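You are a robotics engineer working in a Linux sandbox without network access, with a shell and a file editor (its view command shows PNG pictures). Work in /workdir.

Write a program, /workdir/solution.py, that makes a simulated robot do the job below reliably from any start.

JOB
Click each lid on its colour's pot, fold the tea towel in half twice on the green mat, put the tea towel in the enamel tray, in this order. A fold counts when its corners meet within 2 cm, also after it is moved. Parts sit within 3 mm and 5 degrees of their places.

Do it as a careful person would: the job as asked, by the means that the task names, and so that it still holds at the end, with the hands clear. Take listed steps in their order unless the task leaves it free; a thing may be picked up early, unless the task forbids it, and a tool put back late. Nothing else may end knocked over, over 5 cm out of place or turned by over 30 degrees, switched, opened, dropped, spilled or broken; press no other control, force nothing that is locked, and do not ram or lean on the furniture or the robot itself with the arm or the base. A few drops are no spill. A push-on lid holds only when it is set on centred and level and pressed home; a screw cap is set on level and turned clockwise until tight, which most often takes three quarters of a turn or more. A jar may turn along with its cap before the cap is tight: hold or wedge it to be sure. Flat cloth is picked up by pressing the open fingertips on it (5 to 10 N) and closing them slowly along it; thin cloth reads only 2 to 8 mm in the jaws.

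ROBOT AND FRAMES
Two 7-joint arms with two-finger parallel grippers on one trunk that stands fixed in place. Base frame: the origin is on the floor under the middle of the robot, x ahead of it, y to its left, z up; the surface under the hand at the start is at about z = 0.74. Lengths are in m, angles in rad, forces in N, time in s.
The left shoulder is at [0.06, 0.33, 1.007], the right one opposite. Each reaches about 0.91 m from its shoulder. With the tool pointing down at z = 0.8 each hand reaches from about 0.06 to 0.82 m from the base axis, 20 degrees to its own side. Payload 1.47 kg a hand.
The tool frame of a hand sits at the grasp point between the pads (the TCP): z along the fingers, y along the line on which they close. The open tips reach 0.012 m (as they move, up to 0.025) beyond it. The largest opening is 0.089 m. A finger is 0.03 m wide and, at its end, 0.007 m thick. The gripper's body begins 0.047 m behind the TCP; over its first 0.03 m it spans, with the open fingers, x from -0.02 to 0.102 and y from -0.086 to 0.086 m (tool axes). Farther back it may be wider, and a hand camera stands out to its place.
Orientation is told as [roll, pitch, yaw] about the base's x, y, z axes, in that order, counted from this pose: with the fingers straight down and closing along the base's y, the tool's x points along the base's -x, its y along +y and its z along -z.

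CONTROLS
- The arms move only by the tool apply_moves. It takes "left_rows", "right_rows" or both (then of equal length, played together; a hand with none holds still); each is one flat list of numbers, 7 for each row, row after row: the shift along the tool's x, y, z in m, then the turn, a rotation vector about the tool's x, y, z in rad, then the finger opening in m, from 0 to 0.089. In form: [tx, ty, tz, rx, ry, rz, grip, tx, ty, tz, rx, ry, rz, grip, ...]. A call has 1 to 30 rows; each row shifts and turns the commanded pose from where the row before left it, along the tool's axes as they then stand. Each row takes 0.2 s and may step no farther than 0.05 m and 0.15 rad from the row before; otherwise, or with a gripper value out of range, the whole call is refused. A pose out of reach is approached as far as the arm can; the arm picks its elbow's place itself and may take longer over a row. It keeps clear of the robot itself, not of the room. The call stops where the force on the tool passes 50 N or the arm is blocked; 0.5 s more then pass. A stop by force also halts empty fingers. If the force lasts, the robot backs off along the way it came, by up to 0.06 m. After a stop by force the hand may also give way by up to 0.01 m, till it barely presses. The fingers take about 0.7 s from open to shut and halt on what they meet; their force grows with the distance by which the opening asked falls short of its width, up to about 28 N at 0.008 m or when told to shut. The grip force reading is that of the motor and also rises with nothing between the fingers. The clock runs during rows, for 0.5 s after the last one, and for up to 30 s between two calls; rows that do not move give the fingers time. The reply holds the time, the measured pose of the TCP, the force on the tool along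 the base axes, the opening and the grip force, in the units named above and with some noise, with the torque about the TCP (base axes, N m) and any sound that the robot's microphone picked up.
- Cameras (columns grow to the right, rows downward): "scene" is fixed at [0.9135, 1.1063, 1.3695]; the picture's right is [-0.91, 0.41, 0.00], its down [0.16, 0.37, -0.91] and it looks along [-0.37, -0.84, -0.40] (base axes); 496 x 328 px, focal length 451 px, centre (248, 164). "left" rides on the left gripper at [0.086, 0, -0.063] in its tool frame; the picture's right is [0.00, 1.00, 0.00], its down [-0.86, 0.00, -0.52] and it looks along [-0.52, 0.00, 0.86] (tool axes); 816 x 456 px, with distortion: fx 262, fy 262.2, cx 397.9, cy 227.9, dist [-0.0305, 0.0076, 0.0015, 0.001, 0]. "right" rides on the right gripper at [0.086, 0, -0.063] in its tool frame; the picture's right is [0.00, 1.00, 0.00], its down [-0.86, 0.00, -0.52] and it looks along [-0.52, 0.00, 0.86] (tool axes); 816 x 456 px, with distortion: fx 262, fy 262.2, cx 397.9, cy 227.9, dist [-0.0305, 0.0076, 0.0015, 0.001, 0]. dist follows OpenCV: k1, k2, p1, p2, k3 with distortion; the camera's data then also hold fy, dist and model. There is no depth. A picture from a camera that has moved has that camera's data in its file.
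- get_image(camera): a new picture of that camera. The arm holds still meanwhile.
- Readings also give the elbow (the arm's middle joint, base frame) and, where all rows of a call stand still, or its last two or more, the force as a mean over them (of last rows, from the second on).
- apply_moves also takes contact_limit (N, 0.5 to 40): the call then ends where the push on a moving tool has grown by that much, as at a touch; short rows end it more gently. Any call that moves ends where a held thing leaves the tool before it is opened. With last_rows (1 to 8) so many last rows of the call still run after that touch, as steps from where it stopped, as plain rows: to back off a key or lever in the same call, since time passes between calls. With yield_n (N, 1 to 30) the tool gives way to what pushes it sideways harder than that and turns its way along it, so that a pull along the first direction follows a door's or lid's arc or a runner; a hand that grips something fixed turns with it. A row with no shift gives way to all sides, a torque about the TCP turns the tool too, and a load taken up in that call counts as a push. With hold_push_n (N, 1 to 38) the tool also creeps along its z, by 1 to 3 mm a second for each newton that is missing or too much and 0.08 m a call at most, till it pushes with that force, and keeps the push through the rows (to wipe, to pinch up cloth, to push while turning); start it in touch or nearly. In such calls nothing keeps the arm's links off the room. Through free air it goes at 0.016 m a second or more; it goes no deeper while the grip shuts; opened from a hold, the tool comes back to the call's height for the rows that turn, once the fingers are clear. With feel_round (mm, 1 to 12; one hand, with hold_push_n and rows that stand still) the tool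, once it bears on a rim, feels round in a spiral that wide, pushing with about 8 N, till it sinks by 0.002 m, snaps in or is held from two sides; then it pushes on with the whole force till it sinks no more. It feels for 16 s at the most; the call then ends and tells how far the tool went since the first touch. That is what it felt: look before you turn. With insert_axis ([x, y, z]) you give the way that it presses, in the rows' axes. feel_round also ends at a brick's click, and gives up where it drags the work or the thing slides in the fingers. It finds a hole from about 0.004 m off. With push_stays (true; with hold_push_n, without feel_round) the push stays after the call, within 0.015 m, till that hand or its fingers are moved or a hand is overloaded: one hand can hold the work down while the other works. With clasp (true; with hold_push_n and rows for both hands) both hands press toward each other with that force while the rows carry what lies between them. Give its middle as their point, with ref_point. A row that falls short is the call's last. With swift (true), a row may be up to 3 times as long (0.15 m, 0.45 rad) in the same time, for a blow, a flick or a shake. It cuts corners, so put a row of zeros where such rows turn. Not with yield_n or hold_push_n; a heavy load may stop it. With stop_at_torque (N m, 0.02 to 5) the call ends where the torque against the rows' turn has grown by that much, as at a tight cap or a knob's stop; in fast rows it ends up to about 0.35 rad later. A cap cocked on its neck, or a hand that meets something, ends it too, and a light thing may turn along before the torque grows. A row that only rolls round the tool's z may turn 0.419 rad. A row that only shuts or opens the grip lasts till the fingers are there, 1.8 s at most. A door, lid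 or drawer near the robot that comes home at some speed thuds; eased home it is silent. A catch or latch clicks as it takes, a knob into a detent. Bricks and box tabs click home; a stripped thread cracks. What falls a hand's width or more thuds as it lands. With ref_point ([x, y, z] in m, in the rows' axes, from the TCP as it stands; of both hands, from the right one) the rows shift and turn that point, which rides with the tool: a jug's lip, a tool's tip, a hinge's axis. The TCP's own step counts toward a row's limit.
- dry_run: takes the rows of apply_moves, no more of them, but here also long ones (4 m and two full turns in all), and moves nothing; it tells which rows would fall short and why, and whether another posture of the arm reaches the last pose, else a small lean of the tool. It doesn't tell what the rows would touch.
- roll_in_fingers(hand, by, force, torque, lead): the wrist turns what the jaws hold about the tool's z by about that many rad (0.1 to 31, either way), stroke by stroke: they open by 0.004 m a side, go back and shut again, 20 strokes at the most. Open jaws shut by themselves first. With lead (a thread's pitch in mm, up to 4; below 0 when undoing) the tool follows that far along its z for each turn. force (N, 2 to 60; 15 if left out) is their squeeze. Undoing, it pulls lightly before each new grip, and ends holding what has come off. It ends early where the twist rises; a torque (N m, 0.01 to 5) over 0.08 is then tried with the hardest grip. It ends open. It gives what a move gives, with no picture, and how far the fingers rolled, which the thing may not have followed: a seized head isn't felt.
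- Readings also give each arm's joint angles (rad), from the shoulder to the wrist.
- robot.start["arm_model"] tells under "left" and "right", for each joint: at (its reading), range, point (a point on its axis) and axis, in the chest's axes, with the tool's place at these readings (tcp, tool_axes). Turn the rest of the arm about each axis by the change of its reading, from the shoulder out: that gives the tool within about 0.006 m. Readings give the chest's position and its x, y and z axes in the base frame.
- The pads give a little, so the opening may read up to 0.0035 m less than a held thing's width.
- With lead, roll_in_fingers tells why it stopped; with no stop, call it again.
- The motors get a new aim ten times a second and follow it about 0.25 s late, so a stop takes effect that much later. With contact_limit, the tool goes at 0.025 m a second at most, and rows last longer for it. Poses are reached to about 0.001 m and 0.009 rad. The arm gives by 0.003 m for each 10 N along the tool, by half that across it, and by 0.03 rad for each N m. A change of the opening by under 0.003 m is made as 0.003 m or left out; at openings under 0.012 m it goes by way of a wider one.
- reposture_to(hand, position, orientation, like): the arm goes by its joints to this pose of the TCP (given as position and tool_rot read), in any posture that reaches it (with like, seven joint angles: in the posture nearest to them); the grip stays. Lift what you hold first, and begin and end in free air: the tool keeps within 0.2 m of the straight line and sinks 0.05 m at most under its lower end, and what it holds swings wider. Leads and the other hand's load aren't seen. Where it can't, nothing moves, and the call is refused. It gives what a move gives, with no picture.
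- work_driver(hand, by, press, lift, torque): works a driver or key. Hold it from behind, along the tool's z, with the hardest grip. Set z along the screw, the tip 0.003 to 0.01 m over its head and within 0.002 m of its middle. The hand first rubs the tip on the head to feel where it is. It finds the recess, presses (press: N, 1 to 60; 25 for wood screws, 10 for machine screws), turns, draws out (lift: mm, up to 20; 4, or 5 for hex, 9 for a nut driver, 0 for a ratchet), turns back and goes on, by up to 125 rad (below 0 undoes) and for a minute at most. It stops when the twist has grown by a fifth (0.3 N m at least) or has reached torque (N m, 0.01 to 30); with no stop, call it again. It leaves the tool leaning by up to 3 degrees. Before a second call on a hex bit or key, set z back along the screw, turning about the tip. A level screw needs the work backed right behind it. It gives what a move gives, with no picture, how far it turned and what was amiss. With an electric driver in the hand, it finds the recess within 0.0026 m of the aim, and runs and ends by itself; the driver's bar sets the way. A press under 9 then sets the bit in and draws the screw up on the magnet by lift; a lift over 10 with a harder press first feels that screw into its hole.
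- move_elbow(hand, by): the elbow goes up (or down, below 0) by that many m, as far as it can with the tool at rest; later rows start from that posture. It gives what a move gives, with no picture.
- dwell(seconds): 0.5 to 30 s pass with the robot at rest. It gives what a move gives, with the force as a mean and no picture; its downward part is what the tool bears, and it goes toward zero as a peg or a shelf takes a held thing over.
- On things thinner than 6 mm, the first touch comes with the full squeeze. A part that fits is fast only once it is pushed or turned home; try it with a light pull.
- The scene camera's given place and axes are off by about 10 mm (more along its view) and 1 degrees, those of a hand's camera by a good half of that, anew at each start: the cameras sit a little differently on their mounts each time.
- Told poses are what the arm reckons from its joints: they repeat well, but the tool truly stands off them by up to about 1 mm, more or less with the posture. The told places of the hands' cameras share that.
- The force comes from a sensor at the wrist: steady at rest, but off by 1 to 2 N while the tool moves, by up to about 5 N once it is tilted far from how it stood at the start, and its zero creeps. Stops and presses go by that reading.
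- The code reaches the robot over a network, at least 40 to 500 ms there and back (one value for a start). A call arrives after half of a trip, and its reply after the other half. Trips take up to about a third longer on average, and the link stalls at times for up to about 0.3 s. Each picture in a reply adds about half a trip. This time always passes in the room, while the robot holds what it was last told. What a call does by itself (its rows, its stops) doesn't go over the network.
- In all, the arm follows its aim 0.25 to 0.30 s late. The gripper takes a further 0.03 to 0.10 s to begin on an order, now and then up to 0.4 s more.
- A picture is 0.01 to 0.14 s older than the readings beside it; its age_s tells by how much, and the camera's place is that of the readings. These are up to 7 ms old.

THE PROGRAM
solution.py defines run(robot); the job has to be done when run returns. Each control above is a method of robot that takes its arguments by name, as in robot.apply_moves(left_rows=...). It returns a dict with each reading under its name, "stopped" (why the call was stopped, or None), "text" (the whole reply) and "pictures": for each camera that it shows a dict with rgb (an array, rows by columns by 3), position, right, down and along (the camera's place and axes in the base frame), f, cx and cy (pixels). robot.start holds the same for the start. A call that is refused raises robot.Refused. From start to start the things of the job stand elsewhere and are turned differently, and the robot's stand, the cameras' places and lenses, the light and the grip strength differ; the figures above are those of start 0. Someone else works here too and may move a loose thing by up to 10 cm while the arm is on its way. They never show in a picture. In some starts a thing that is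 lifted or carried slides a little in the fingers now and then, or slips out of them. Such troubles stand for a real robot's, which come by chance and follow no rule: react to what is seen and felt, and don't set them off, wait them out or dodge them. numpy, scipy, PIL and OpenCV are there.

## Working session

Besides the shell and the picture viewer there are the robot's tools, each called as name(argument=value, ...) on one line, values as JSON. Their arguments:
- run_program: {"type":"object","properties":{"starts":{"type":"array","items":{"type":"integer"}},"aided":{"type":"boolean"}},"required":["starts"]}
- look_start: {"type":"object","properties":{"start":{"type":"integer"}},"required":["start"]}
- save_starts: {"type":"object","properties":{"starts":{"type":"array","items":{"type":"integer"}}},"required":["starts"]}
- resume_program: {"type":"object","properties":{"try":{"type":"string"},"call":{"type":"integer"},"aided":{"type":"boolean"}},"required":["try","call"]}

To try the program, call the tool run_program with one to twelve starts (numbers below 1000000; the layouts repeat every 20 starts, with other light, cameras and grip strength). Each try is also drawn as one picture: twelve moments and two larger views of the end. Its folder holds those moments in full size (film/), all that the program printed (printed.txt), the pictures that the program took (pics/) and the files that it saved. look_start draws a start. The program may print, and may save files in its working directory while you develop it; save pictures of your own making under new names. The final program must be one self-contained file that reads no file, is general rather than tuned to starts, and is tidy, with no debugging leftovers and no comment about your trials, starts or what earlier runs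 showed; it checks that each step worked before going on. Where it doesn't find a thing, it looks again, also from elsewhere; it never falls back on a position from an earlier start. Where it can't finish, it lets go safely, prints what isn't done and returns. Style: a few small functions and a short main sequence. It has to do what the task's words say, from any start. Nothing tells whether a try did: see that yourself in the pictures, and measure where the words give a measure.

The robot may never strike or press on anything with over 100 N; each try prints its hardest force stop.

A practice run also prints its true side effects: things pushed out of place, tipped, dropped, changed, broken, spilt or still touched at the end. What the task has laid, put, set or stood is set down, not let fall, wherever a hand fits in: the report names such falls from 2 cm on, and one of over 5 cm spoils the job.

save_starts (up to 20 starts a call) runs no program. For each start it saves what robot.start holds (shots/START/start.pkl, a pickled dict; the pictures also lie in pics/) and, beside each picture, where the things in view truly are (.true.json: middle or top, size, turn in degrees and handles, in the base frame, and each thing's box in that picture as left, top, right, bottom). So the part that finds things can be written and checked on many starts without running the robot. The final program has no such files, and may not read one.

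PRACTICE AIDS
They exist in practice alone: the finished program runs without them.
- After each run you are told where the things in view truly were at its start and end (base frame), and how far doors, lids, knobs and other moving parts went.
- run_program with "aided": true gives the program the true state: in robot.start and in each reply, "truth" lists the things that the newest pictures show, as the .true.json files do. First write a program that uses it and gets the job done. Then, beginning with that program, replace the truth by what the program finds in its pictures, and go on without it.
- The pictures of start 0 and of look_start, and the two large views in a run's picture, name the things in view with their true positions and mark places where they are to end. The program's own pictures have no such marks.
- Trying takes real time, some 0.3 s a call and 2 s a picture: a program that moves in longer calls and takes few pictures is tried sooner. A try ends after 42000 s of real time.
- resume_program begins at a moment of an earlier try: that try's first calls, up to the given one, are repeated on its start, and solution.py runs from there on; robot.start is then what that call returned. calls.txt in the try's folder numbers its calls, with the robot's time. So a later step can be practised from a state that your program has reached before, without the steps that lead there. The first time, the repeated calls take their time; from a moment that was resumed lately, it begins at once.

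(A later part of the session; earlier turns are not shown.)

```bash
cd /workdir && cat src/2_sight.py src/4_towel_sight.py
```

```text
# ---------------------------------------------------------------- cameras

MAT_TINT = np.array([-0.44, -0.17])     # log(red / green), log(blue / green) under white light


class View:
    """A hand camera's picture with its geometry; mount is the camera's error (shift, turn)."""

    def __init__(self, picture, mount):
        self.rgb = picture['rgb']
        self.lens = np.array([[picture['f'], 0, picture['cx']], [0, picture['fy'], picture['cy']], [0, 0, 1.0]])
        self.dist = np.array(picture['dist'], float)
        self.told_axes = Rot.from_matrix(np.array([picture[k] for k in ('right', 'down', 'along')]).T).as_matrix()
        self.told_place = np.array(picture['position'], float)
        self.correct(mount)
        smooth = cv2.GaussianBlur(self.rgb.astype(np.float32), (0, 0), 0.8)
        self.light = smooth[..., 1]
        self.tint = np.log((smooth[..., ::2] + 4) / (smooth[..., 1:2] + 4))
        red, blue = self.tint[..., 0], self.tint[..., 1]
        self.mat = biggest(closed((red < -0.2) & (blue < 0.15) & (blue - red > 0.12) & (self.light > 25), 1))
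        if self.mat.sum() > 2000:
            self.tint -= np.median(self.tint[self.mat], 0) - MAT_TINT

    def correct(self, mount):
        self.place = self.told_place + self.told_axes @ mount[:3]
        self.axes = self.told_axes @ Rot.from_rotvec(mount[3:]).as_matrix()

    def pixel(self, points):
        local = (np.asarray(points, float) - self.place) @ self.axes
        x, y = np.moveaxis(np.clip(local[..., :2] / np.maximum(local[..., 2:], 1e-6), -2.2, 2.2), -1, 0)
        k1, k2, p1, p2, k3 = self.dist
        r2 = x * x + y * y
        radial = 1 + r2 * (k1 + r2 * (k2 + r2 * k3))
        u = x * radial + 2 * p1 * x * y + p2 * (r2 + 2 * x * x)
        v = y * radial + p1 * (r2 + 2 * y * y) + 2 * p2 * x * y
        return np.stack([u, v], -1) * np.diag(self.lens)[:2] + self.lens[:2, 2]

    def rays(self, pixels):
        flat = cv2.undistortPoints(np.asarray(pixels, float).reshape(-1, 1, 2), self.lens, self.dist)[:, 0]
        return np.c_[flat, np.ones(len(flat))]

    def ground(self, rays, z):
        way = rays @ self.axes.T
        return self.place[:2] + way[:, :2] * (z - self.place[2]) / np.minimum(way[:, 2:], -1e-3)

    def read(self, image, xy, z):
        """The values of an image (of this picture's shape) at points of a level plane."""
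        pixels = self.pixel(np.concatenate([xy, np.full_like(xy[..., :1], z)], -1))
        return sample(image, pixels)


def sample(image, pixels):
    spots = np.asarray(pixels, np.float32).reshape(len(pixels), -1, 2)
    values = cv2.remap(image.astype(np.float32), spots, None, cv2.INTER_LINEAR)
    return values.reshape(pixels.shape[:-1] + image.shape[2:])


def grid(low, high, cell):
    return np.stack(np.meshgrid(*[np.arange(a, b, cell) for a, b in zip(low, high)], indexing='ij'), -1)


def morphed(mask, how, radius):
    ball = cv2.getStructuringElement(cv2.MORPH_ELLIPSE, (2 * radius + 1,) * 2)
    return cv2.morphologyEx(mask.astype(np.uint8), how, ball) > 0


def closed(mask, radius):
    return morphed(mask, cv2.MORPH_CLOSE, radius)


def opened(mask, radius):
    return morphed(mask, cv2.MORPH_OPEN, radius)


def biggest(mask):
    count, labels, stats, _ = cv2.connectedComponentsWithStats(mask.astype(np.uint8), connectivity=4)
    return labels == 1 + np.argmax(stats[1:, 4]) if count > 1 else mask


def border(mask):
    """The (column, row) points round a mask's one patch."""
    found = cv2.findContours(mask.astype(np.uint8), cv2.RETR_EXTERNAL, cv2.CHAIN_APPROX_NONE)[0]
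    return max(found, key=len)[:, 0].astype(float) if found else np.zeros((0, 2))


def softened(misfit):
    """Residuals for a least-squares fit that outliers hardly pull."""
    return np.sign(misfit) * np.sqrt(np.log1p(misfit ** 2))


def mat_edge(view):
    """Rays to the points where the mat meets wood."""
    points = border(view.mat)
    if len(points) < 50:
        return np.zeros((0, 3))
    normal = unit(np.roll(points, -4, 0) - np.roll(points, 4, 0))[:, ::-1] * [-1, 1]
    steps = np.arange(-4, 5.01, 0.5)
    colours = sample(view.rgb, points[:, None] + steps[:, None] * normal[:, None])
    redness = colours[..., 0] - colours[..., 1]
    inner, outer = redness[:, :3].mean(1), redness[:, -3:].mean(1)
    share = np.clip((redness - inner[:, None]) / np.maximum(outer - inner, 1)[:, None], 0, 1)
    edge = points + (steps[-1] + 0.25 - 0.5 * share.sum(1))[:, None] * normal
    red, green, blue = (colours[:, -3:].mean(1) + 4).T
    half = np.array(view.mat.shape[::-1]) / 2
    good = (red > 1.12 * green) & (green > 1.15 * blue) & (outer - inner > 25) & (abs(points - half) < half - 7).all(1)
    return view.rays(edge[good][::2]) if good.any() else np.zeros((0, 3))


def calibrate(rig, views):
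    """Fits the mat's place and the cameras' mounts to the mat's edges in [(hand, view), ...]."""
    edges = [mat_edge(view) for _, view in views]
    cells = grid((0, -1), (1.3, 0.7), 0.004)
    green = biggest(opened(np.max([view.read(view.mat, cells, TABLE) > 0.5 for _, view in views], 0), 3))
    if green.sum() < 5000:
        raise Unfinished('the green mat is not in sight')
    middle, _, turn = cv2.minAreaRect(cells[green].astype(np.float32))
    x = np.r_[np.zeros(12), middle, (np.radians(turn) + PI / 4) % (PI / 2) - PI / 4, 0, 0]
    spread = np.tile([0.005] * 3 + [0.01] * 3, 2)

    def cost(x, scale):
        misfit = []
        for (hand, view), rays in zip(views, edges):
            k = HANDS.index(hand)
            view.correct(x[6 * k:6 * k + 6])
            points = view.ground(rays, TABLE)
            off = (abs((points - x[12:14]) @ np.c_[towards(x[14]), across(towards(x[14]))]) - MAT_HALF).max(1)
            distance = np.hypot(norm(points - view.place[:2], axis=1), view.place[2] - TABLE)
            misfit.append(off * 0.4 / distance - x[15 + k])
        return np.r_[0.5 * softened(np.concatenate(misfit) / scale), x[:12] / spread, x[15:] / 0.0003]

    for scale in (0.01, 0.003, 0.001, 0.0005):
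        x = least_squares(cost, x, x_scale=0.003, max_nfev=15, args=(scale,)).x
    rig.mount, rig.mat = {'left': x[:6], 'right': x[6:12]}, x[12:14]
    for hand, view in views:
        view.correct(rig.mount[hand])


# ---------------------------------------------------------------- seeing the towel

LONG, SHORT = 0.433, 0.318      # the towel's edges
STRIPES = 0.038                 # how far its pairs of stripes run from the short edges
CELL = 0.002
Tip = namedtuple('Tip', 'place inward sharp clean long_edge')


def towel_outline(view, middle, half, z, mat):
    """The towel's outline within a box, anticlockwise and evenly spaced; empty if it isn't there."""
    cells = grid(middle - half, middle + half, CELL)
    red, blue = view.tint[..., 0], view.tint[..., 1]
    yellow = opened((blue < -0.22) & (red > -0.12) & (red < -0.41 * blue) & (view.light > 20), 1)
    yellow = view.read(yellow, cells, z) > 0.5
    not_mat = view.read((red > -0.15) & (view.light > 12), cells, z) > 0.5
    on_mat = (abs(cells - mat) < MAT_HALF - 0.008).all(-1) & (cells[..., 1] < mat[1] + 0.28)
    body = biggest(closed(yellow, 6))
    nearby = morphed(body, cv2.MORPH_DILATE, 20)
    mask = biggest(opened(closed(not_mat & np.where(on_mat, nearby, body) | body & yellow, 1), 1))
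    if mask.sum() * CELL ** 2 < 0.005:
        return np.zeros((0, 2))
    points = cells[0, 0] + border(mask)[:, ::-1] * CELL
    points = (points + np.roll(points, 1, 0) + np.roll(points, -1, 0)) / 3
    run = np.cumsum(norm(points - np.roll(points, 1, 0), axis=1))
    points = np.stack([np.interp(np.arange(0, run[-1], CELL), run, p, period=run[-1]) for p in points.T], 1)
    return points if cv2.contourArea(points.astype(np.float32), True) > 0 else points[::-1]


def area(outline):
    return cv2.contourArea(outline.astype(np.float32))


def fit_line(points):
    """Middle, direction (first to last) and scatter of points along a line."""
    middle = points.mean(0)
    _, sizes, axes = np.linalg.svd(points - middle, full_matrices=False)
    return middle, axes[0] * np.sign(axes[0] @ (points[-1] - points[0])), sizes[1] / np.sqrt(len(points))


def striped(view, corner, short_edge, long_edge):
    """0 to 1: how clearly the stripes run beside this edge of a corner."""
    spots = grid((0.006, -0.03), (0.04, 0.031), CELL) + [0, STRIPES]
    redness = np.median(view.read(view.tint[..., 0], corner + spots @ [short_edge, long_edge], TABLE + 0.004), 0)
    return np.clip((redness[10:21].mean() - max(redness[:7].mean(), redness[-6:].mean())) / 0.08, 0, 1)


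def tips(outline, view):
    """The points that jut out; 'clean' rates each as a true corner that lies flat."""
    def opening(span):
        ahead, behind = unit(np.roll(outline, -span, 0) - outline), unit(np.roll(outline, span, 0) - outline)
        return (heading(behind.T) - heading(ahead.T)) % (2 * PI), unit(ahead + behind)

    jut, inward = 0.7 * opening(10)[0] + 0.3 * opening(25)[0], opening(15)[1]
    found = []
    for i in np.flatnonzero((jut < 2.55) & (jut == np.min([np.roll(jut, k) for k in range(-14, 15)], 0))):
        (p, a, scatter_a), (q, b, scatter_b) = [
            fit_line(np.take(outline, i + way * np.arange(4, 22), 0, mode='wrap')) for way in (1, -1)]
        square, long_edge, corner = bell(a @ b, 0.35), a, outline[i]
        if square > 0.1:
            corner = p + a * np.linalg.solve(np.c_[a, -b], q - p)[0]
            square *= bell(max(scatter_a, scatter_b), 0.0025) * bell(norm(corner - outline[i]), 0.015)
            marks = striped(view, corner, a, b), striped(view, corner, b, a)
            square, long_edge = square * abs(marks[0] - marks[1]), b if marks[0] > marks[1] else a
        found.append(Tip(outline[i], inward[i], np.clip(2.55 - jut[i], 0, 1), square, long_edge))
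    return found


def best_pair(found):
    """The tips for the two hands: the ends of a long edge if possible, else far-flung ones."""
    def rating(left, right):
        span = right.place - left.place
        edge = (left.clean * bell(norm(left.long_edge - unit(span)), 0.3)
                + right.clean * bell(norm(right.long_edge + unit(span)), 0.3)) * bell(norm(span) - 0.42, 0.09)
        stretch = sum(max(norm(from_shoulder(h, pinch_point(t))) - 0.71, 0) for h, t in zip(HANDS, (left, right)))
        if norm(span) < 0.33 or stretch > 0.08 or unit(span)[1] > -0.3:
            return 0
        return 3 * edge + 0.2 * (left.sharp + right.sharp) + 8 * (min(norm(span), 0.5) - 0.38) - 10 * stretch

    pairs = [(rating(left, right), left, right) for left in found for right in found]
    score, left, right = max(pairs, key=lambda pair: pair[0], default=(0, None, None))
    return {'left': left, 'right': right} if score > 0.3 else None


def pinch_point(tip):
    return tip.place + 0.023 * tip.inward


Sheet = namedtuple('Sheet', 'middle along length widths near')


def as_sheet(outline):
    """The outline taken as a rectangle: 'along' is its long axis (leftward), and 'widths' and 'near'
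    give its width and its near edge's points at even steps from the right end to the left."""
    _, (a, b), turn = cv2.minAreaRect(outline.astype(np.float32))
    along = towards(np.radians(turn) + (PI / 2 if b > a else 0))
    along *= np.sign(along[1] or 1)
    away = -across(along)
    s, t = outline @ along, outline @ away
    ends = np.percentile(s, [4, 96])
    stations = np.linspace(ends[0] + 0.025, ends[1] - 0.025, 21)
    near, far = np.array([[f(t[abs(s - k) < 0.003]) for k in stations] for f in (np.min, np.max)])
    middle = ends.mean() * along + np.median(near + far) / 2 * away
    return Sheet(middle, along, ends[1] - ends[0], far - near, np.outer(stations, along) + np.outer(near, away))


def exit_point(outline, start, way):
    """Where the line from start along way leaves the outline."""
    close = abs((outline - start) @ across(way)) < 0.012
    reach = (outline[close] - start) @ way
    return start + way * np.median(reach[reach > reach.max() - 0.01])
```

```bash
cd /workdir && cat src/6_towel.py; cat dev/m_towel.py dev/mk.sh dev/wrap.py dev/t_pair.py
```

```text
# ---------------------------------------------------------------- handling the towel

def near_line(rig):
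    """The x on which the towel's free edge is laid."""
    return max(rig.mat[0] - MAT_HALF[0] + 0.025, 0.38)


def look_at_mat(rig):
    """Lifts both hands clear; gives the towel's outline and the view."""
    aims = {'left': at('left', rig.mat + [-0.1, 0.5], 1.02, PI),
            'right': camera_over([max(rig.mat[0] - 0.05, 0.46), rig.mat[1]], 0.5, -PI)}
    rig.go({hand: [shifted(rig.pose(hand), z=max(0, 0.9 - rig.pose(hand)[2])), aims[hand]] for hand in HANDS},
           grip=OPEN, swift=True)
    view = rig.view('right')
    return towel_outline(view, rig.mat, MAT_HALF + 0.1, TABLE + 0.003, rig.mat), view


def squeeze(rig, hands, opening, force):
    """Presses the open fingertips on the cloth and closes them slowly."""
    gaps = [opening] * 2 + list(np.linspace(opening, 0, int(opening / 0.006) + 2)) + [0]
    rig.grip.update(dict.fromkeys(hands, 0))
    rows = [[0.0002 * (-1) ** k, 0, 0, 0, 0, 0, gap] for k, gap in enumerate(gaps)]
    rig.play(dict.fromkeys(hands, rows), hold_push_n=force)


def pinch(rig, spots, opening=0.045, force=7, floor=TABLE):
    """Pinches up the cloth at {hand: (xy, yaw)}; tells whether every hand got some."""
    def poses(height):
        return {hand: [at(hand, xy, floor + height, yaw, needed_lean(hand, xy, floor + 0.025))]
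                for hand, (xy, yaw) in spots.items()}

    rig.go(poses(0.11), grip=opening, swift=True)
    rig.go(poses(0.03), step=0.03)
    squeeze(rig, spots, opening, force)
    return rig.holds(*spots)


def pinch_layers(rig, hand, xy, yaw, opening, least, most):
    """Pinches folded cloth, again if need be, till the jaws read as they do on all its layers."""
    pinch(rig, {hand: (xy, yaw)}, opening, 10)
    for _ in range(4):
        rig.go({hand: [shifted(rig.pose(hand), z=0.009)]})
        if least < rig.gap(hand) < most:
            return True
        rig.fingers([hand], [0.028])
        squeeze(rig, [hand], 0.028, 10)
    return False


def let_go(rig, hands, onward=(0, 0)):
    rig.fingers(hands, [0.015, 0.028])
    rig.go({hand: [shifted(rig.pose(hand), *onward, 0.03)] for hand in hands}, step=0.015)


def put_down(rig):
    """Lowers whatever cloth is still held on to the mat and opens the hands."""
    for hand in HANDS:
        pose = rig.pose(hand)
        if rig.holds(hand) and pose[2] > TABLE + 0.06:
            spot = [near_line(rig) + 0.1, rig.mat[1] + 0.12 * SIDE[hand]]
            rig.go({hand: [at(hand, spot, pose[2], pose[3]), at(hand, spot, TABLE + 0.045, pose[3])]})
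        if rig.grip[hand] == 0:
            let_go(rig, [hand])


def drag_out(rig, xy, inward, opening=0.045):
    """Lifts the towel by one spot, so that it falls open, and trails it along the mat."""
    turn = (PI / 2 - heading(inward) + PI / 2) % PI - PI / 2
    yaw = yaw_closing_along('right', heading(inward), xy, turn)
    if pinch(rig, {'right': (xy, yaw)}, opening):
        x, y = max(rig.mat[0] - 0.14, 0.38), rig.mat[1]
        if rig.go({'right': [at('right', (xy + rig.mat) / 2, 1.05, yaw), at('right', (x + 0.08, y + 0.23), 1.31, yaw + turn)]}):
            rig.go({'right': [at('right', spot, z, yaw + turn) for spot, z in
                              (((x + 0.08, y + 0.23), 1.27), ((x, y - 0.24), 0.8), ((x, y - 0.27), 0.775))]})
    put_down(rig)


def pinch_both(rig, spots, angles):
    """Pinches with both hands, so turned that the wrists have room to set the two spots side by side."""
    turn = PI / 2 - heading(spots['left'] - spots['right'])
    return pinch(rig, {hand: (spots[hand], yaw_closing_along(hand, angles[hand], spots[hand], turn)) for hand in HANDS})


def lay_out(rig, depth, slack):
    """Lifts what both hands hold, draws it taut and lays it on the mat, moving away from the robot."""
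    left, right = rig.pose('left'), rig.pose('right')
    span, turn = norm(left[:2] - right[:2]) - 0.012, PI / 2 - heading(left - right)
    yaw = {'left': left[3] + turn, 'right': right[3] + turn}

    def poses(*way):
        return {hand: [at(hand, (x, rig.mat[1] + 0.01 + SIDE[hand] * span / 2), z, yaw[hand]) for x, z in way]
                for hand in HANDS}

    x, closer = near_line(rig), 0.006 * unit(left - right)[:2]
    ways = poses((x + 0.02, TABLE + depth + 0.09))
    for hand, pose in zip(HANDS, (left, right)):
        ways[hand].insert(0, at(hand, pose[:2] - SIDE[hand] * closer, TABLE + 0.1, pose[3]))
    if not rig.go(ways) or not rig.holds(*HANDS):
        return False
    rig.go({'right': [shifted(rig.pose('right'), y=-0.09)]}, step=0.005, contact_limit=2)
    span = rig.pose('left')[1] - rig.pose('right')[1] - slack
    if span > 0.42 and depth > SHORT / 2:
        depth -= 0.04
    top = TABLE + depth + 0.035
    way = (x - 0.12, top + 0.03), (x - 0.11, top), (x + depth - 0.04, TABLE + 0.055), (x + depth, TABLE + 0.034)
    if not rig.holds(*HANDS) or not rig.go(poses(*way)) or not rig.holds(*HANDS):
        return False
    let_go(rig, HANDS, (0.025, 0))
    return True


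def lay_packet(rig, hand, end, floor, yaw, way=(0, 1)):
    """Lays the folded towel that hangs from the hand, trailing it along 'way' to 'end'."""
    steps = (0.27, 0.275), (0.27, 0.235), (0.23, 0.2), (0.03, 0.06), (0, 0.036)
    poses = [at(hand, end - back * np.array(way), floor + height, yaw) for back, height in steps]
    start = rig.pose(hand)
    if not rig.go({hand: [shifted(start, z=0.08), at(hand, start[:2], TABLE + 0.28, yaw), poses[0]]}):
        return False
    if not rig.holds(hand) or not rig.go({hand: poses[1:]}) or not rig.holds(hand):
        return False
    let_go(rig, [hand], 0.02 * np.array(way))
    return True


def lies_flat(outline):
    sheet = as_sheet(outline)
    return (abs(sheet.length - LONG) < 0.015 and sheet.along[1] > 0.9 and sheet.widths.min() > SHORT - 0.055
            and fit_line(sheet.near)[2] < 0.005)


def spread(rig, tangled):
    """Spreads the towel on the mat and gives its outline; a tangled one is first shaken out."""
    for _ in range(12):
        outline, view = look_at_mat(rig)
        if not len(outline):
            continue
        if lies_flat(outline):
            return outline
        found = tips(outline, view)
        pair = best_pair(found)
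        middle = outline.mean(0)
        if tangled:
            drag_out(rig, middle, (0, 1), 0.035)
        elif pair:
            if pinch_both(rig, {hand: pinch_point(pair[hand]) for hand in HANDS},
                          {hand: heading(pair[hand].inward) for hand in HANDS}):
                lay_out(rig, SHORT - 0.03, 0.01)
            put_down(rig)
        else:
            tip = max(found, key=lambda t: t.clean + 2 * norm(t.place - middle)
                      - 10 * max(norm(from_shoulder('right', pinch_point(t))) - 0.71, 0))
            drag_out(rig, pinch_point(tip), tip.inward)
        tangled = False
    raise Unfinished('the towel could not be spread out')


def fold_first(rig, outline):
    """Lifts the towel by the ends of its long middle line and lays it down doubled."""
    sheet = as_sheet(outline)
    away = -across(sheet.along)
    spots = {}
    for hand, near in zip(HANDS, (sheet.near[-3:], sheet.near[:3])):
        outward = SIDE[hand] * sheet.along
        spots[hand] = exit_point(outline, near.mean(0) + away * (SHORT / 2 + 0.001), outward) - 0.022 * outward
    done = pinch_both(rig, spots, dict.fromkeys(HANDS, heading(away))) and lay_out(rig, SHORT / 2 - 0.01, 0.005)
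    put_down(rig)
    return done


def middle_line(outline):
    """Both ends (right, left) of the line that runs along the middle of a folded towel."""
    sheet = as_sheet(outline)
    middle, along, _ = fit_line(sheet.near - np.outer(sheet.widths / 2, across(sheet.along)))
    return exit_point(outline, middle, -along), exit_point(outline, middle, along)


def fold_second(rig, outline):
    """Lifts the doubled towel by its middle and lays it down doubled again."""
    right, left = middle_line(outline)
    middle, turn = (right + left) / 2, PI / 2 - heading(left - right)
    yaw = yaw_closing_along('right', heading(left - right), middle, turn)
    done = (pinch_layers(rig, 'right', middle, yaw, 0.06, 0.0027, 0.0055)
            and lay_packet(rig, 'right', np.array([near_line(rig) + 0.08, rig.mat[1] + 0.18]), TABLE, yaw + turn))
    put_down(rig)
    return done


def carry(rig, outline, tray):
    """Takes the folded towel by its fold and lays it in the tray."""
    right, left = middle_line(outline)
    spot, turn = left - 0.022 * unit(left - right), PI / 2 - heading(left - right)
    yaw = yaw_closing_along('left', heading(left - right), spot, turn)
    done = (pinch_layers(rig, 'left', spot, yaw, 0.055, 0.003, 0.009)
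            and lay_packet(rig, 'left', tray + [0, 0.085], TABLE + 0.013, yaw + turn))
    put_down(rig)
    return done


def survey(rig):
    V = [(h, View(rig.robot.start['pictures'][h], np.zeros(6))) for h in HANDS]
    rig.go({'left': [at('left', (0.4, 0.33), 1.1, PI, np.array([0.2, 0]))], 'right': [at('right', (0.45, -0.22), 1.15, -PI, np.array([0.35, 0]))]}, swift=True)
    V += [(h, rig.view(h)) for h in HANDS]
    calibrate(rig, V)
    rack = rig.mat + [-0.18, 0.49]
    for l, r in ((at('left', rack + [0, -0.1], 0.95, PI / 2), camera_over(rig.mat + [-0.1, -0.05], 0.47, -PI / 2)),
                 (at('left', rack + [0, 0.08], 0.95, 1.5 * PI), camera_over(rig.mat + [-0.1, -0.1], 0.4, -1.5 * PI)),
                 (camera_over(rig.mat + [-0.03, 0.28], 0.45, PI), camera_over(rig.mat + [-0.05, -0.12], 0.45, -PI))):
        rig.go({'left': [l], 'right': [r]}, swift=True)
        V += [(h, rig.view(h)) for h in HANDS]
    calibrate(rig, V)
def run(robot):
    rig = Rig(robot)
    survey(rig)
    tangled = False
    for _ in range(2):
        outline = spread(rig, tangled); tangled = True
        if not fold_first(rig, outline): continue
        outline, view = look_at_mat(rig); s = as_sheet(outline)
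        log('STRIP', round(s.length, 4), s.widths.round(3).tolist())
        if s.widths.max() > 0.19 or abs(s.length - LONG) > 0.02: continue
        if not fold_second(rig, outline): continue
        outline, view = look_at_mat(rig); s = as_sheet(outline)
        log('PACKET', round(s.length, 4), s.widths.round(3).tolist())
        if s.widths.max() > 0.22 or abs(s.length - LONG / 2) > 0.04: continue
        tray = rig.mat + [0.05, 0.49]
        carry(rig, outline, tray)
        rig.go({'left': [shifted(rig.pose('left'), z=0.1), camera_over(tray - [0.03, 0], 0.3, PI)]}, grip=OPEN, swift=True); rig.view('left')
        return
#!/bin/bash
# usage: mk.sh main.py "traced names"
cd /workdir; { cat src/[0-6]_*.py; cat $1; echo "TRACE = '$2'.split()"; cat dev/wrap.py; } > solution.py; python3 -m pyflakes solution.py 2>/dev/null; python3 -c "import ast;ast.parse(open('/workdir/solution.py').read())"


# ======== development wrapper
import pickle as _pickle, time as _time
_LOG = open('log.txt', 'w')
def log(*a): print(*a, file=_LOG, flush=True)
def _short(v):
    if isinstance(v, np.ndarray): return str(v.round(4).tolist()) if v.size < 13 else '<%s>' % (v.shape,)
    if isinstance(v, (float, np.floating)): return '%.4f' % v
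    if isinstance(v, dict): return '{' + ', '.join('%s: %s' % (k, _short(x)) for k, x in v.items()) + '}'
    if isinstance(v, (list, tuple)): return '(' + ', '.join(map(_short, v[:8])) + ')'
    if isinstance(v, (Rig, View)): return type(v).__name__
    return str(v)
class _Proxy:
    def __init__(s, robot): s._r = robot; s.start = robot.start; s.Refused = robot.Refused; s.n = 0; s.k = 0; s.rig = None
    def __getattr__(s, name):
        f = getattr(s._r, name)
        def call(**kw):
            t = _time.time(); r = f(**kw); s.k += 1
            if name == 'get_image':
                s.n += 1; _pickle.dump(r, open('shot%03d_%s.pkl' % (s.n, kw['camera']), 'wb'))
                T = [x for x in r.get('truth') or [] if x['name'] == 'tea towel']; extra = ''
                if T:
                    C = np.array(T[0]['own_corners'])
                    extra = '%s open %.2f d %s' % (C.tolist(), T[0]['lies_open'], [int(1e3 * norm(C[i] - C[j])) for i, j in ((0, 3), (1, 2), (0, 1), (2, 3), (0, 2), (1, 3))])
                log('  #%d shot%03d_%s' % (s.k, s.n, kw['camera']), extra)
            else:
                hs = [h for h in HANDS if h + '_rows' in kw or kw.get('hand') == h]
                log('  #%d t=%.1f real %.0f' % (s.k, r['time_s'], _time.time() - t), *['%s %s %s F%s gap %.4f %s' % (h[0], r[h + '_position'], np.round(r[h + '_tool_rot'], 2).tolist(), r[h + '_wrist_force'], r[h + '_finger_gap'], r[h + '_gripper_force']) for h in hs],
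                    {k: v for k, v in kw.items() if 'rows' not in k and k != 'swift'} or '', r['stopped'] or '', *[l for l in r['text'].split('\n') if 'heard' in l or 'short' in l or 'felt' in l or 'feel' in l])
            return r
        return call
def _trace(name):
    f = globals()[name]
    def g(*a, **kw):
        log('>', name, ', '.join(_short(x) for x in a if not isinstance(x, (Rig, View))))
        r = f(*a, **kw)
        log('<', name, _short(r))
        if name == 'calibrate': log('mat', np.r_[a[0].mount['left'], a[0].mount['right'], a[0].mat].round(4))
        return r
    globals()[name] = g
for _n in TRACE: _trace(_n)
_run = run
def run(robot):
    try: _run(_Proxy(robot))
    except Exception:
        import traceback; log(traceback.format_exc()); raise
import sys,glob,pickle,re; sys.path.insert(0,'dev')
from v import sheet
import glob as G
exec(''.join(open(f).read() for f in sorted(G.glob('/workdir/src/[0-6]_*.py'))))
def truth_towel(r):
    T=[t for t in r.get('truth') or [] if t['name']=='tea towel']; return T[0] if T else None
def draw(v,mat,T=None,label='',res=0.0018):
    lo,hi=mat-MAT_HALF-[0.06,0.05],mat+MAT_HALF+[0.02,0.02]
    im=np.ascontiguousarray(v.read(v.rgb,grid(lo,hi,res),0.743).astype(np.uint8)[:,:,::-1])
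    px=lambda p:tuple(int(round(a)) for a in ((np.array(p[:2])-lo)/res)[::-1])
    c=towel_outline(v,mat,MAT_HALF+0.1,0.743,mat); tx=[]
    if len(c):
        cv2.polylines(im,[np.array([px(p) for p in c])],True,(255,0,0),1)
        F=tips(c,v)
        for t in F:
            cv2.line(im,px(t.place),px(pinch_point(t)),(0,0,255),2); tx.append((t.place,'%.2f'%t.clean))
            if t.clean>0.2: cv2.line(im,px(t.place),px(t.place+0.08*t.long_edge),(0,255,255),2)
        pr=best_pair(F)
        if pr: cv2.line(im,px(pr['left'].place),px(pr['right'].place),(255,255,255),1)
        label+=' A%.3f'%area(c)
    if T:
        for k,p in enumerate(T['own_corners']): cv2.circle(im,px(p),4,(255,0,255) if k<2 else (255,255,0),2)
    im=np.ascontiguousarray(im[::-1,::-1]); H,W=im.shape[:2]
    for p,t in tx: a=px(p); cv2.putText(im,t,(W-a[0]+4,H-a[1]-4),0,0.5,(255,255,255),1,cv2.LINE_AA)
    cv2.putText(im,label,(4,16),0,0.55,(0,0,255),2,cv2.LINE_AA)
    return im
def looks(d):
    L=open(d+'/log.txt').read(); x=np.array(re.findall(r'\nmat \[([^\]]*)\]',L)[-1].split(),float)
    for f in sorted(glob.glob(d+'/shot*right.pkl')):
        r=pickle.load(open(f,'rb')); pic=r['pictures']['right']
        if abs(pic['along'][0]+0.2)<0.03 and abs(pic['along'][1])<0.03 and abs(pic['position'][2]-1.21)<0.01:
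            yield f,View(pic,x[6:12]),x[12:14],truth_towel(r)
if __name__=='__main__':
    ims=[]; N=int(sys.argv[1])
    for d in sys.argv[3:]:
        row=[draw(v,mat,T,f[5:-10].replace('start','').replace('shot','')) for f,v,mat,T in looks(d)]
        ims+=row+[np.zeros_like(row[0])]*(-len(row)%N)
    sheet(ims,N,float(sys.argv[2]))
```

```bash
cd /workdir && sed -i 's/LONG, SHORT = 0.433, 0.318 /LONG, SHORT = 0.433, 0.313 /' src/4_towel_sight.py && sed -i 's/(SHORT \/ 2 + 0.001)/SHORT \/ 2/; s/SHORT - 0.055/SHORT - 0.05/' src/6_towel.py && grep -n "SHORT" src/*.py && sed -i "s/abs(pic\['position'\]\[2\]-1.21)<0.01/abs(pic['position'][2]-1.24)<0.01/" dev/t_pair.py && dev/mk.sh dev/m_towel.py "calibrate spread best_pair drag_out lay_out fold_first fold_second pinch_layers carry lies_flat" && wc -l solution.py
```

```text
src/4_towel_sight.py:3:LONG, SHORT = 0.433, 0.313      # the towel's edges
src/6_towel.py:102:    if span > 0.42 and depth > SHORT / 2:
src/6_towel.py:127:    return (abs(sheet.length - LONG) < 0.015 and sheet.along[1] > 0.9 and sheet.widths.min() > SHORT - 0.05
src/6_towel.py:147:                lay_out(rig, SHORT - 0.03, 0.01)
src/6_towel.py:164:        spots[hand] = exit_point(outline, near.mean(0) + away * SHORT / 2, outward) - 0.022 * outward
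src/6_towel.py:165:    done = pinch_both(rig, spots, dict.fromkeys(HANDS, heading(away))) and lay_out(rig, SHORT / 2 - 0.01, 0.005)
673 solution.py
```

run_program(starts=[0,1,9,14,17,7], aided=true)

```text
start 0: the program crashed; ended at 290 s after 127 calls; force stops 0; side effects: none; picture: runs/016_start0/film.png
truly, at the start (base frame, m): pot lid middle [0.307, 0.209, 0.757], turned -90.0 degrees; pot lid middle [0.296, 0.409, 0.757], turned -54.0 degrees; pot lid middle [0.307, 0.147, 0.757], turned -90.0 degrees; pot lid middle [0.307, 0.27, 0.757], turned -90.0 degrees; pot lid middle [0.307, 0.332, 0.757], turned -90.0 degrees; tea towel middle [0.379, -0.346, 0.761], its own corners [[0.412, -0.306, 0.741], [0.424, -0.482, 0.745], [0.39, -0.353, 0.796], [0.312, -0.227, 0.741]], 25% lying open; green mat top [0.5, -0.22, 0.74], turned 90.0 degrees; enamel tray top [0.55, 0.27, 0.753], turned -90.0 degrees; finger paint set middle [0.385, 0.27, 0.769], turned -90.0 degrees; finger paint board middle [0.475, 0.27, 0.744], turned -90.0 degrees; enamel tray middle [0.55, 0.27, 0.761], turned -90.0 degrees
truly, at the end (base frame, m): pot lid middle [0.307, 0.209, 0.757], turned -90.0 degrees; pot lid middle [0.296, 0.409, 0.757], turned -54.0 degrees; pot lid middle [0.307, 0.147, 0.757], turned -90.0 degrees; pot lid middle [0.307, 0.27, 0.757], turned -90.0 degrees; pot lid middle [0.307, 0.332, 0.757], turned -90.0 degrees; tea towel middle [0.561, -0.219, 0.742], its own corners [[0.415, -0.003, 0.741], [0.431, -0.424, 0.75], [0.65, -0.424, 0.743], [0.647, -0.02, 0.743]], 83% lying open; green mat top [0.5, -0.22, 0.74], turned 90.0 degrees; enamel tray top [0.55, 0.27, 0.753], turned -90.0 degrees; enamel tray middle [0.55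, 0.27, 0.761], turned -90.0 degrees; finger paint board middle [0.475, 0.27, 0.744], turned -90.0 degrees; finger paint set middle [0.385, 0.27, 0.769], turned -90.0 degrees
Traceback (most recent call last):
  File "solution.py", line 671, in run
    try: _run(_Proxy(robot))
         ~~~~^^^^^^^^^^^^^^^
  File "solution.py", line 613, in run
    outline = spread(rig, tangled); tangled = True
  File "solution.py", line 663, in g
    r = f(*a, **kw)
  File "solution.py", line 551, in spread
    raise Unfinished('the towel could not be spread out')
<run_path>.Unfinished: the towel could not be spread out

start 1: the program crashed; ended at 325 s after 131 calls; force stops 0; side effects: none; picture: runs/016_start1/film.png
truly, at the start (base frame, m): pot lid middle [0.407, 0.208, 0.757], turned -90.0 degrees; pot lid middle [0.39, 0.431, 0.754], turned 35.0 degrees; pot lid middle [0.364, 0.133, 0.754], turned 26.0 degrees; pot lid middle [0.407, 0.27, 0.757], turned -90.0 degrees; pot lid middle [0.407, 0.332, 0.757], turned -90.0 degrees; tea towel middle [0.472, -0.37, 0.763], its own corners [[0.468, -0.334, 0.741], [0.554, -0.488, 0.745], [0.518, -0.411, 0.796], [0.357, -0.278, 0.743]], 25% lying open; green mat top [0.6, -0.22, 0.74], turned 90.0 degrees; enamel tray top [0.65, 0.27, 0.753], turned -90.0 degrees; finger paint set middle [0.485, 0.27, 0.769], turned -90.0 degrees; finger paint board middle [0.575, 0.27, 0.744], turned -90.0 degrees; enamel tray middle [0.65, 0.27, 0.761], turned -90.0 degrees
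truly, at the end (base frame, m): pot lid middle [0.407, 0.208, 0.757], turned -90.0 degrees; pot lid middle [0.39, 0.431, 0.754], turned 35.0 degrees; pot lid middle [0.364, 0.133, 0.754], turned 26.0 degrees; pot lid middle [0.407, 0.27, 0.757], turned -90.0 degrees; pot lid middle [0.407, 0.332, 0.757], turned -90.0 degrees; tea towel middle [0.681, -0.21, 0.753], its own corners [[0.728, -0.102, 0.741], [0.676, -0.432, 0.76], [0.613, -0.176, 0.748], [0.708, -0.024, 0.754]], 27% lying open; green mat top [0.6, -0.22, 0.74], turned 90.0 degrees; enamel tray top [0.65, 0.27, 0.753], turned -90.0 degrees; enamel tray middle [0.65, 0.27, 0.761], turned -90.0 degrees; finger paint board middle [0.575, 0.27, 0.744], turned -90.0 degrees; finger paint set middle [0.485, 0.27, 0.769], turned -90.0 degrees; pink t-shirt middle [0.849, -0.261, 0.437], its own corners (two of the hem, then the upper outer ends) [[0.761, -0.269, 0.407], [0.834, -0.257, 0.407], [0.894, -0.36, 0.406], [0.79, -0.185, 0.406]], the middle of its top edge [0.936, -0.284, 0.407], 21% lying open
Traceback (most recent call last):
  File "solution.py", line 671, in run
    try: _run(_Proxy(robot))
         ~~~~^^^^^^^^^^^^^^^
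  File "solution.py", line 613, in run
    outline = spread(rig, tangled); tangled = True
  File "solution.py", line 663, in g
    r = f(*a, **kw)
  File "solution.py", line 551, in spread
    raise Unfinished('the towel could not be spread out')
<run_path>.Unfinished: the towel could not be spread out

start 9: the program crashed; ended at 294 s after 125 calls; force stops 0; side effects: none; picture: runs/016_start9/film.png
truly, at the start (base frame, m): pot lid middle [0.407, 0.109, 0.757], turned -90.0 degrees; pot lid middle [0.407, 0.293, 0.757], turned -90.0 degrees; pot lid middle [0.382, 0.009, 0.754], turned -22.0 degrees; pot lid middle [0.407, 0.17, 0.757], turned -90.0 degrees; pot lid middle [0.407, 0.232, 0.757], turned -90.0 degrees; tea towel middle [0.476, -0.511, 0.762], its own corners [[0.499, -0.46, 0.741], [0.525, -0.644, 0.743], [0.503, -0.571, 0.791], [0.409, -0.383, 0.741]], 27% lying open; green mat top [0.6, -0.32, 0.74], turned 90.0 degrees; enamel tray top [0.65, 0.17, 0.753], turned -90.0 degrees; finger paint set middle [0.485, 0.17, 0.769], turned -90.0 degrees; finger paint board middle [0.575, 0.17, 0.744], turned -90.0 degrees; enamel tray middle [0.65, 0.17, 0.761], turned -90.0 degrees
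truly, at the end (base frame, m): pot lid middle [0.407, 0.109, 0.757], turned -90.0 degrees; pot lid middle [0.407, 0.293, 0.757], turned -90.0 degrees; pot lid middle [0.382, 0.009, 0.754], turned -22.0 degrees; pot lid middle [0.407, 0.17, 0.757], turned -90.0 degrees; pot lid middle [0.407, 0.232, 0.757], turned -90.0 degrees; tea towel middle [0.46, -0.451, 0.753], its own corners [[0.325, -0.439, 0.741], [0.41, -0.398, 0.752], [0.478, -0.464, 0.761], [0.429, -0.542, 0.764]], 22% lying open; green mat top [0.6, -0.32, 0.74], turned 90.0 degrees; enamel tray top [0.65, 0.17, 0.753], turned -90.0 degrees; finger paint set middle [0.485, 0.17, 0.769], turned -90.0 degrees; finger paint board middle [0.575, 0.17, 0.744], turned -90.0 degrees; enamel tray middle [0.65, 0.17, 0.761], turned -90.0 degrees
Traceback (most recent call last):
  File "solution.py", line 671, in run
    try: _run(_Proxy(robot))
         ~~~~^^^^^^^^^^^^^^^
  File "solution.py", line 613, in run
    outline = spread(rig, tangled); tangled = True
  File "solution.py", line 663, in g
    r = f(*a, **kw)
  File "solution.py", line 551, in spread
    raise Unfinished('the towel could not be spread out')
<run_path>.Unfinished: the towel could not be spread out

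start 14: the program crashed; ended at 325 s after 126 calls; force stops 0; side effects: none; picture: runs/016_start14/film.png
truly, at the start (base frame, m): pot lid middle [0.557, 0.259, 0.757], turned -90.0 degrees; pot lid middle [0.554, 0.477, 0.757], turned 95.0 degrees; pot lid middle [0.557, 0.197, 0.757], turned -90.0 degrees; pot lid middle [0.557, 0.32, 0.757], turned -90.0 degrees; pot lid middle [0.557, 0.382, 0.757], turned -90.0 degrees; tea towel middle [0.632, -0.327, 0.759], its own corners [[0.641, -0.278, 0.741], [0.734, -0.42, 0.744], [0.678, -0.372, 0.801], [0.515, -0.228, 0.741]], 30% lying open; green mat top [0.75, -0.17, 0.74], turned 90.0 degrees; enamel tray top [0.8, 0.32, 0.753], turned -90.0 degrees; finger paint set middle [0.635, 0.32, 0.769], turned -90.0 degrees
truly, at the end (base frame, m): pot lid middle [0.557, 0.259, 0.757], turned -90.0 degrees; pot lid middle [0.554, 0.477, 0.757], turned 95.0 degrees; pot lid middle [0.557, 0.197, 0.757], turned -90.0 degrees; pot lid middle [0.557, 0.32, 0.757], turned -90.0 degrees; pot lid middle [0.557, 0.382, 0.757], turned -90.0 degrees; tea towel middle [0.669, -0.196, 0.742], its own corners [[0.758, 0.03, 0.746], [0.777, -0.382, 0.75], [0.547, -0.426, 0.741], [0.517, -0.024, 0.762]], 85% lying open; green mat top [0.75, -0.17, 0.74], turned 90.0 degrees; enamel tray top [0.8, 0.32, 0.753], turned -90.0 degrees; enamel tray middle [0.8, 0.32, 0.761], turned -90.0 degrees; finger paint board middle [0.725, 0.32, 0.744], turned -90.0 degrees; finger paint set middle [0.635, 0.32, 0.769], turned -90.0 degrees
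Traceback (most recent call last):
  File "solution.py", line 671, in run
    try: _run(_Proxy(robot))
         ~~~~^^^^^^^^^^^^^^^
  File "solution.py", line 613, in run
    outline = spread(rig, tangled); tangled = True
  File "solution.py", line 663, in g
    r = f(*a, **kw)
  File "solution.py", line 551, in spread
    raise Unfinished('the towel could not be spread out')
<run_path>.Unfinished: the towel could not be spread out

start 17: the program crashed; ended at 363 s after 130 calls; force stops 0; side effects: paint towel is still touched; picture: runs/016_start17/film.png
truly, at the start (base frame, m): pot lid middle [0.257, 0.208, 0.757], turned -90.0 degrees; pot lid middle [0.261, 0.44, 0.754], turned -105.0 degrees; pot lid middle [0.247, 0.117, 0.757], turned 129.0 degrees; pot lid middle [0.257, 0.27, 0.757], turned -90.0 degrees; pot lid middle [0.257, 0.332, 0.757], turned -90.0 degrees; tea towel middle [0.331, -0.399, 0.759], its own corners [[0.323, -0.362, 0.741], [0.451, -0.472, 0.743], [0.372, -0.424, 0.793], [0.21, -0.346, 0.741]], 25% lying open; green mat top [0.45, -0.22, 0.74], turned 90.0 degrees; enamel tray top [0.5, 0.27, 0.753], turned -90.0 degrees; drying rack middle [0.53, 0.615, 0.754], turned -90.0 degrees; enamel tray middle [0.5, 0.27, 0.761], turned -90.0 degrees
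truly, at the end (base frame, m): pot lid middle [0.257, 0.208, 0.757], turned -90.0 degrees; pot lid middle [0.261, 0.44, 0.754], turned -105.0 degrees; pot lid middle [0.247, 0.117, 0.757], turned 129.0 degrees; pot lid middle [0.257, 0.27, 0.757], turned -90.0 degrees; pot lid middle [0.257, 0.332, 0.757], turned -90.0 degrees; tea towel middle [0.485, -0.329, 0.757], its own corners [[0.517, -0.302, 0.741], [0.488, -0.346, 0.797], [0.432, -0.251, 0.759], [0.351, -0.303, 0.741]], 19% lying open; green mat top [0.45, -0.22, 0.74], turned 90.0 degrees; enamel tray top [0.5, 0.27, 0.753], turned -90.0 degrees
Traceback (most recent call last):
  File "solution.py", line 671, in run
    try: _run(_Proxy(robot))
         ~~~~^^^^^^^^^^^^^^^
  File "solution.py", line 613, in run
    outline = spread(rig, tangled); tangled = True
  File "solution.py", line 663, in g
    r = f(*a, **kw)
  File "solution.py", line 551, in spread
    raise Unfinished('the towel could not be spread out')
<run_path>.Unfinished: the towel could not be spread out

start 7: the program crashed; ended at 300 s after 129 calls; force stops 0; side effects: paint towel is still touched; picture: runs/016_start7/film.png
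truly, at the start (base frame, m): pot lid middle [0.457, 0.259, 0.757], turned -90.0 degrees; pot lid middle [0.457, 0.443, 0.757], turned -90.0 degrees; pot lid middle [0.426, 0.163, 0.753], turned -18.0 degrees; pot lid middle [0.457, 0.32, 0.757], turned -90.0 degrees; pot lid middle [0.457, 0.382, 0.757], turned -90.0 degrees; tea towel middle [0.53, -0.377, 0.761], its own corners [[0.554, -0.338, 0.741], [0.603, -0.498, 0.742], [0.552, -0.426, 0.784], [0.441, -0.274, 0.741]], 25% lying open; green mat top [0.65, -0.17, 0.74], turned 90.0 degrees; enamel tray top [0.7, 0.32, 0.753], turned -90.0 degrees; finger paint set middle [0.535, 0.32, 0.769], turned -90.0 degrees; finger paint board middle [0.625, 0.32, 0.744], turned -90.0 degrees; enamel tray middle [0.7, 0.32, 0.761], turned -90.0 degrees
truly, at the end (base frame, m): pot lid middle [0.457, 0.259, 0.757], turned -90.0 degrees; pot lid middle [0.457, 0.443, 0.757], turned -90.0 degrees; pot lid middle [0.426, 0.163, 0.753], turned -18.0 degrees; pot lid middle [0.457, 0.32, 0.757], turned -90.0 degrees; pot lid middle [0.457, 0.382, 0.757], turned -90.0 degrees; tea towel middle [0.645, -0.175, 0.743], its own corners [[0.472, 0.006, 0.741], [0.573, -0.389, 0.761], [0.768, -0.306, 0.748], [0.702, 0.053, 0.742]], 74% lying open; green mat top [0.65, -0.17, 0.74], turned 90.0 degrees; enamel tray top [0.7, 0.32, 0.753], turned -90.0 degrees; enamel tray middle [0.7, 0.32, 0.761], turned -90.0 degrees; finger paint board middle [0.625, 0.32, 0.744], turned -90.0 degrees; finger paint set middle [0.535, 0.32, 0.769], turned -90.0 degrees
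Traceback (most recent call last):
  File "solution.py", line 671, in run
    try: _run(_Proxy(robot))
         ~~~~^^^^^^^^^^^^^^^
  File "solution.py", line 613, in run
    outline = spread(rig, tangled); tangled = True
  File "solution.py", line 663, in g
    r = f(*a, **kw)
  File "solution.py", line 551, in spread
    raise Unfinished('the towel could not be spread out')
<run_path>.Unfinished: the towel could not be spread out
```

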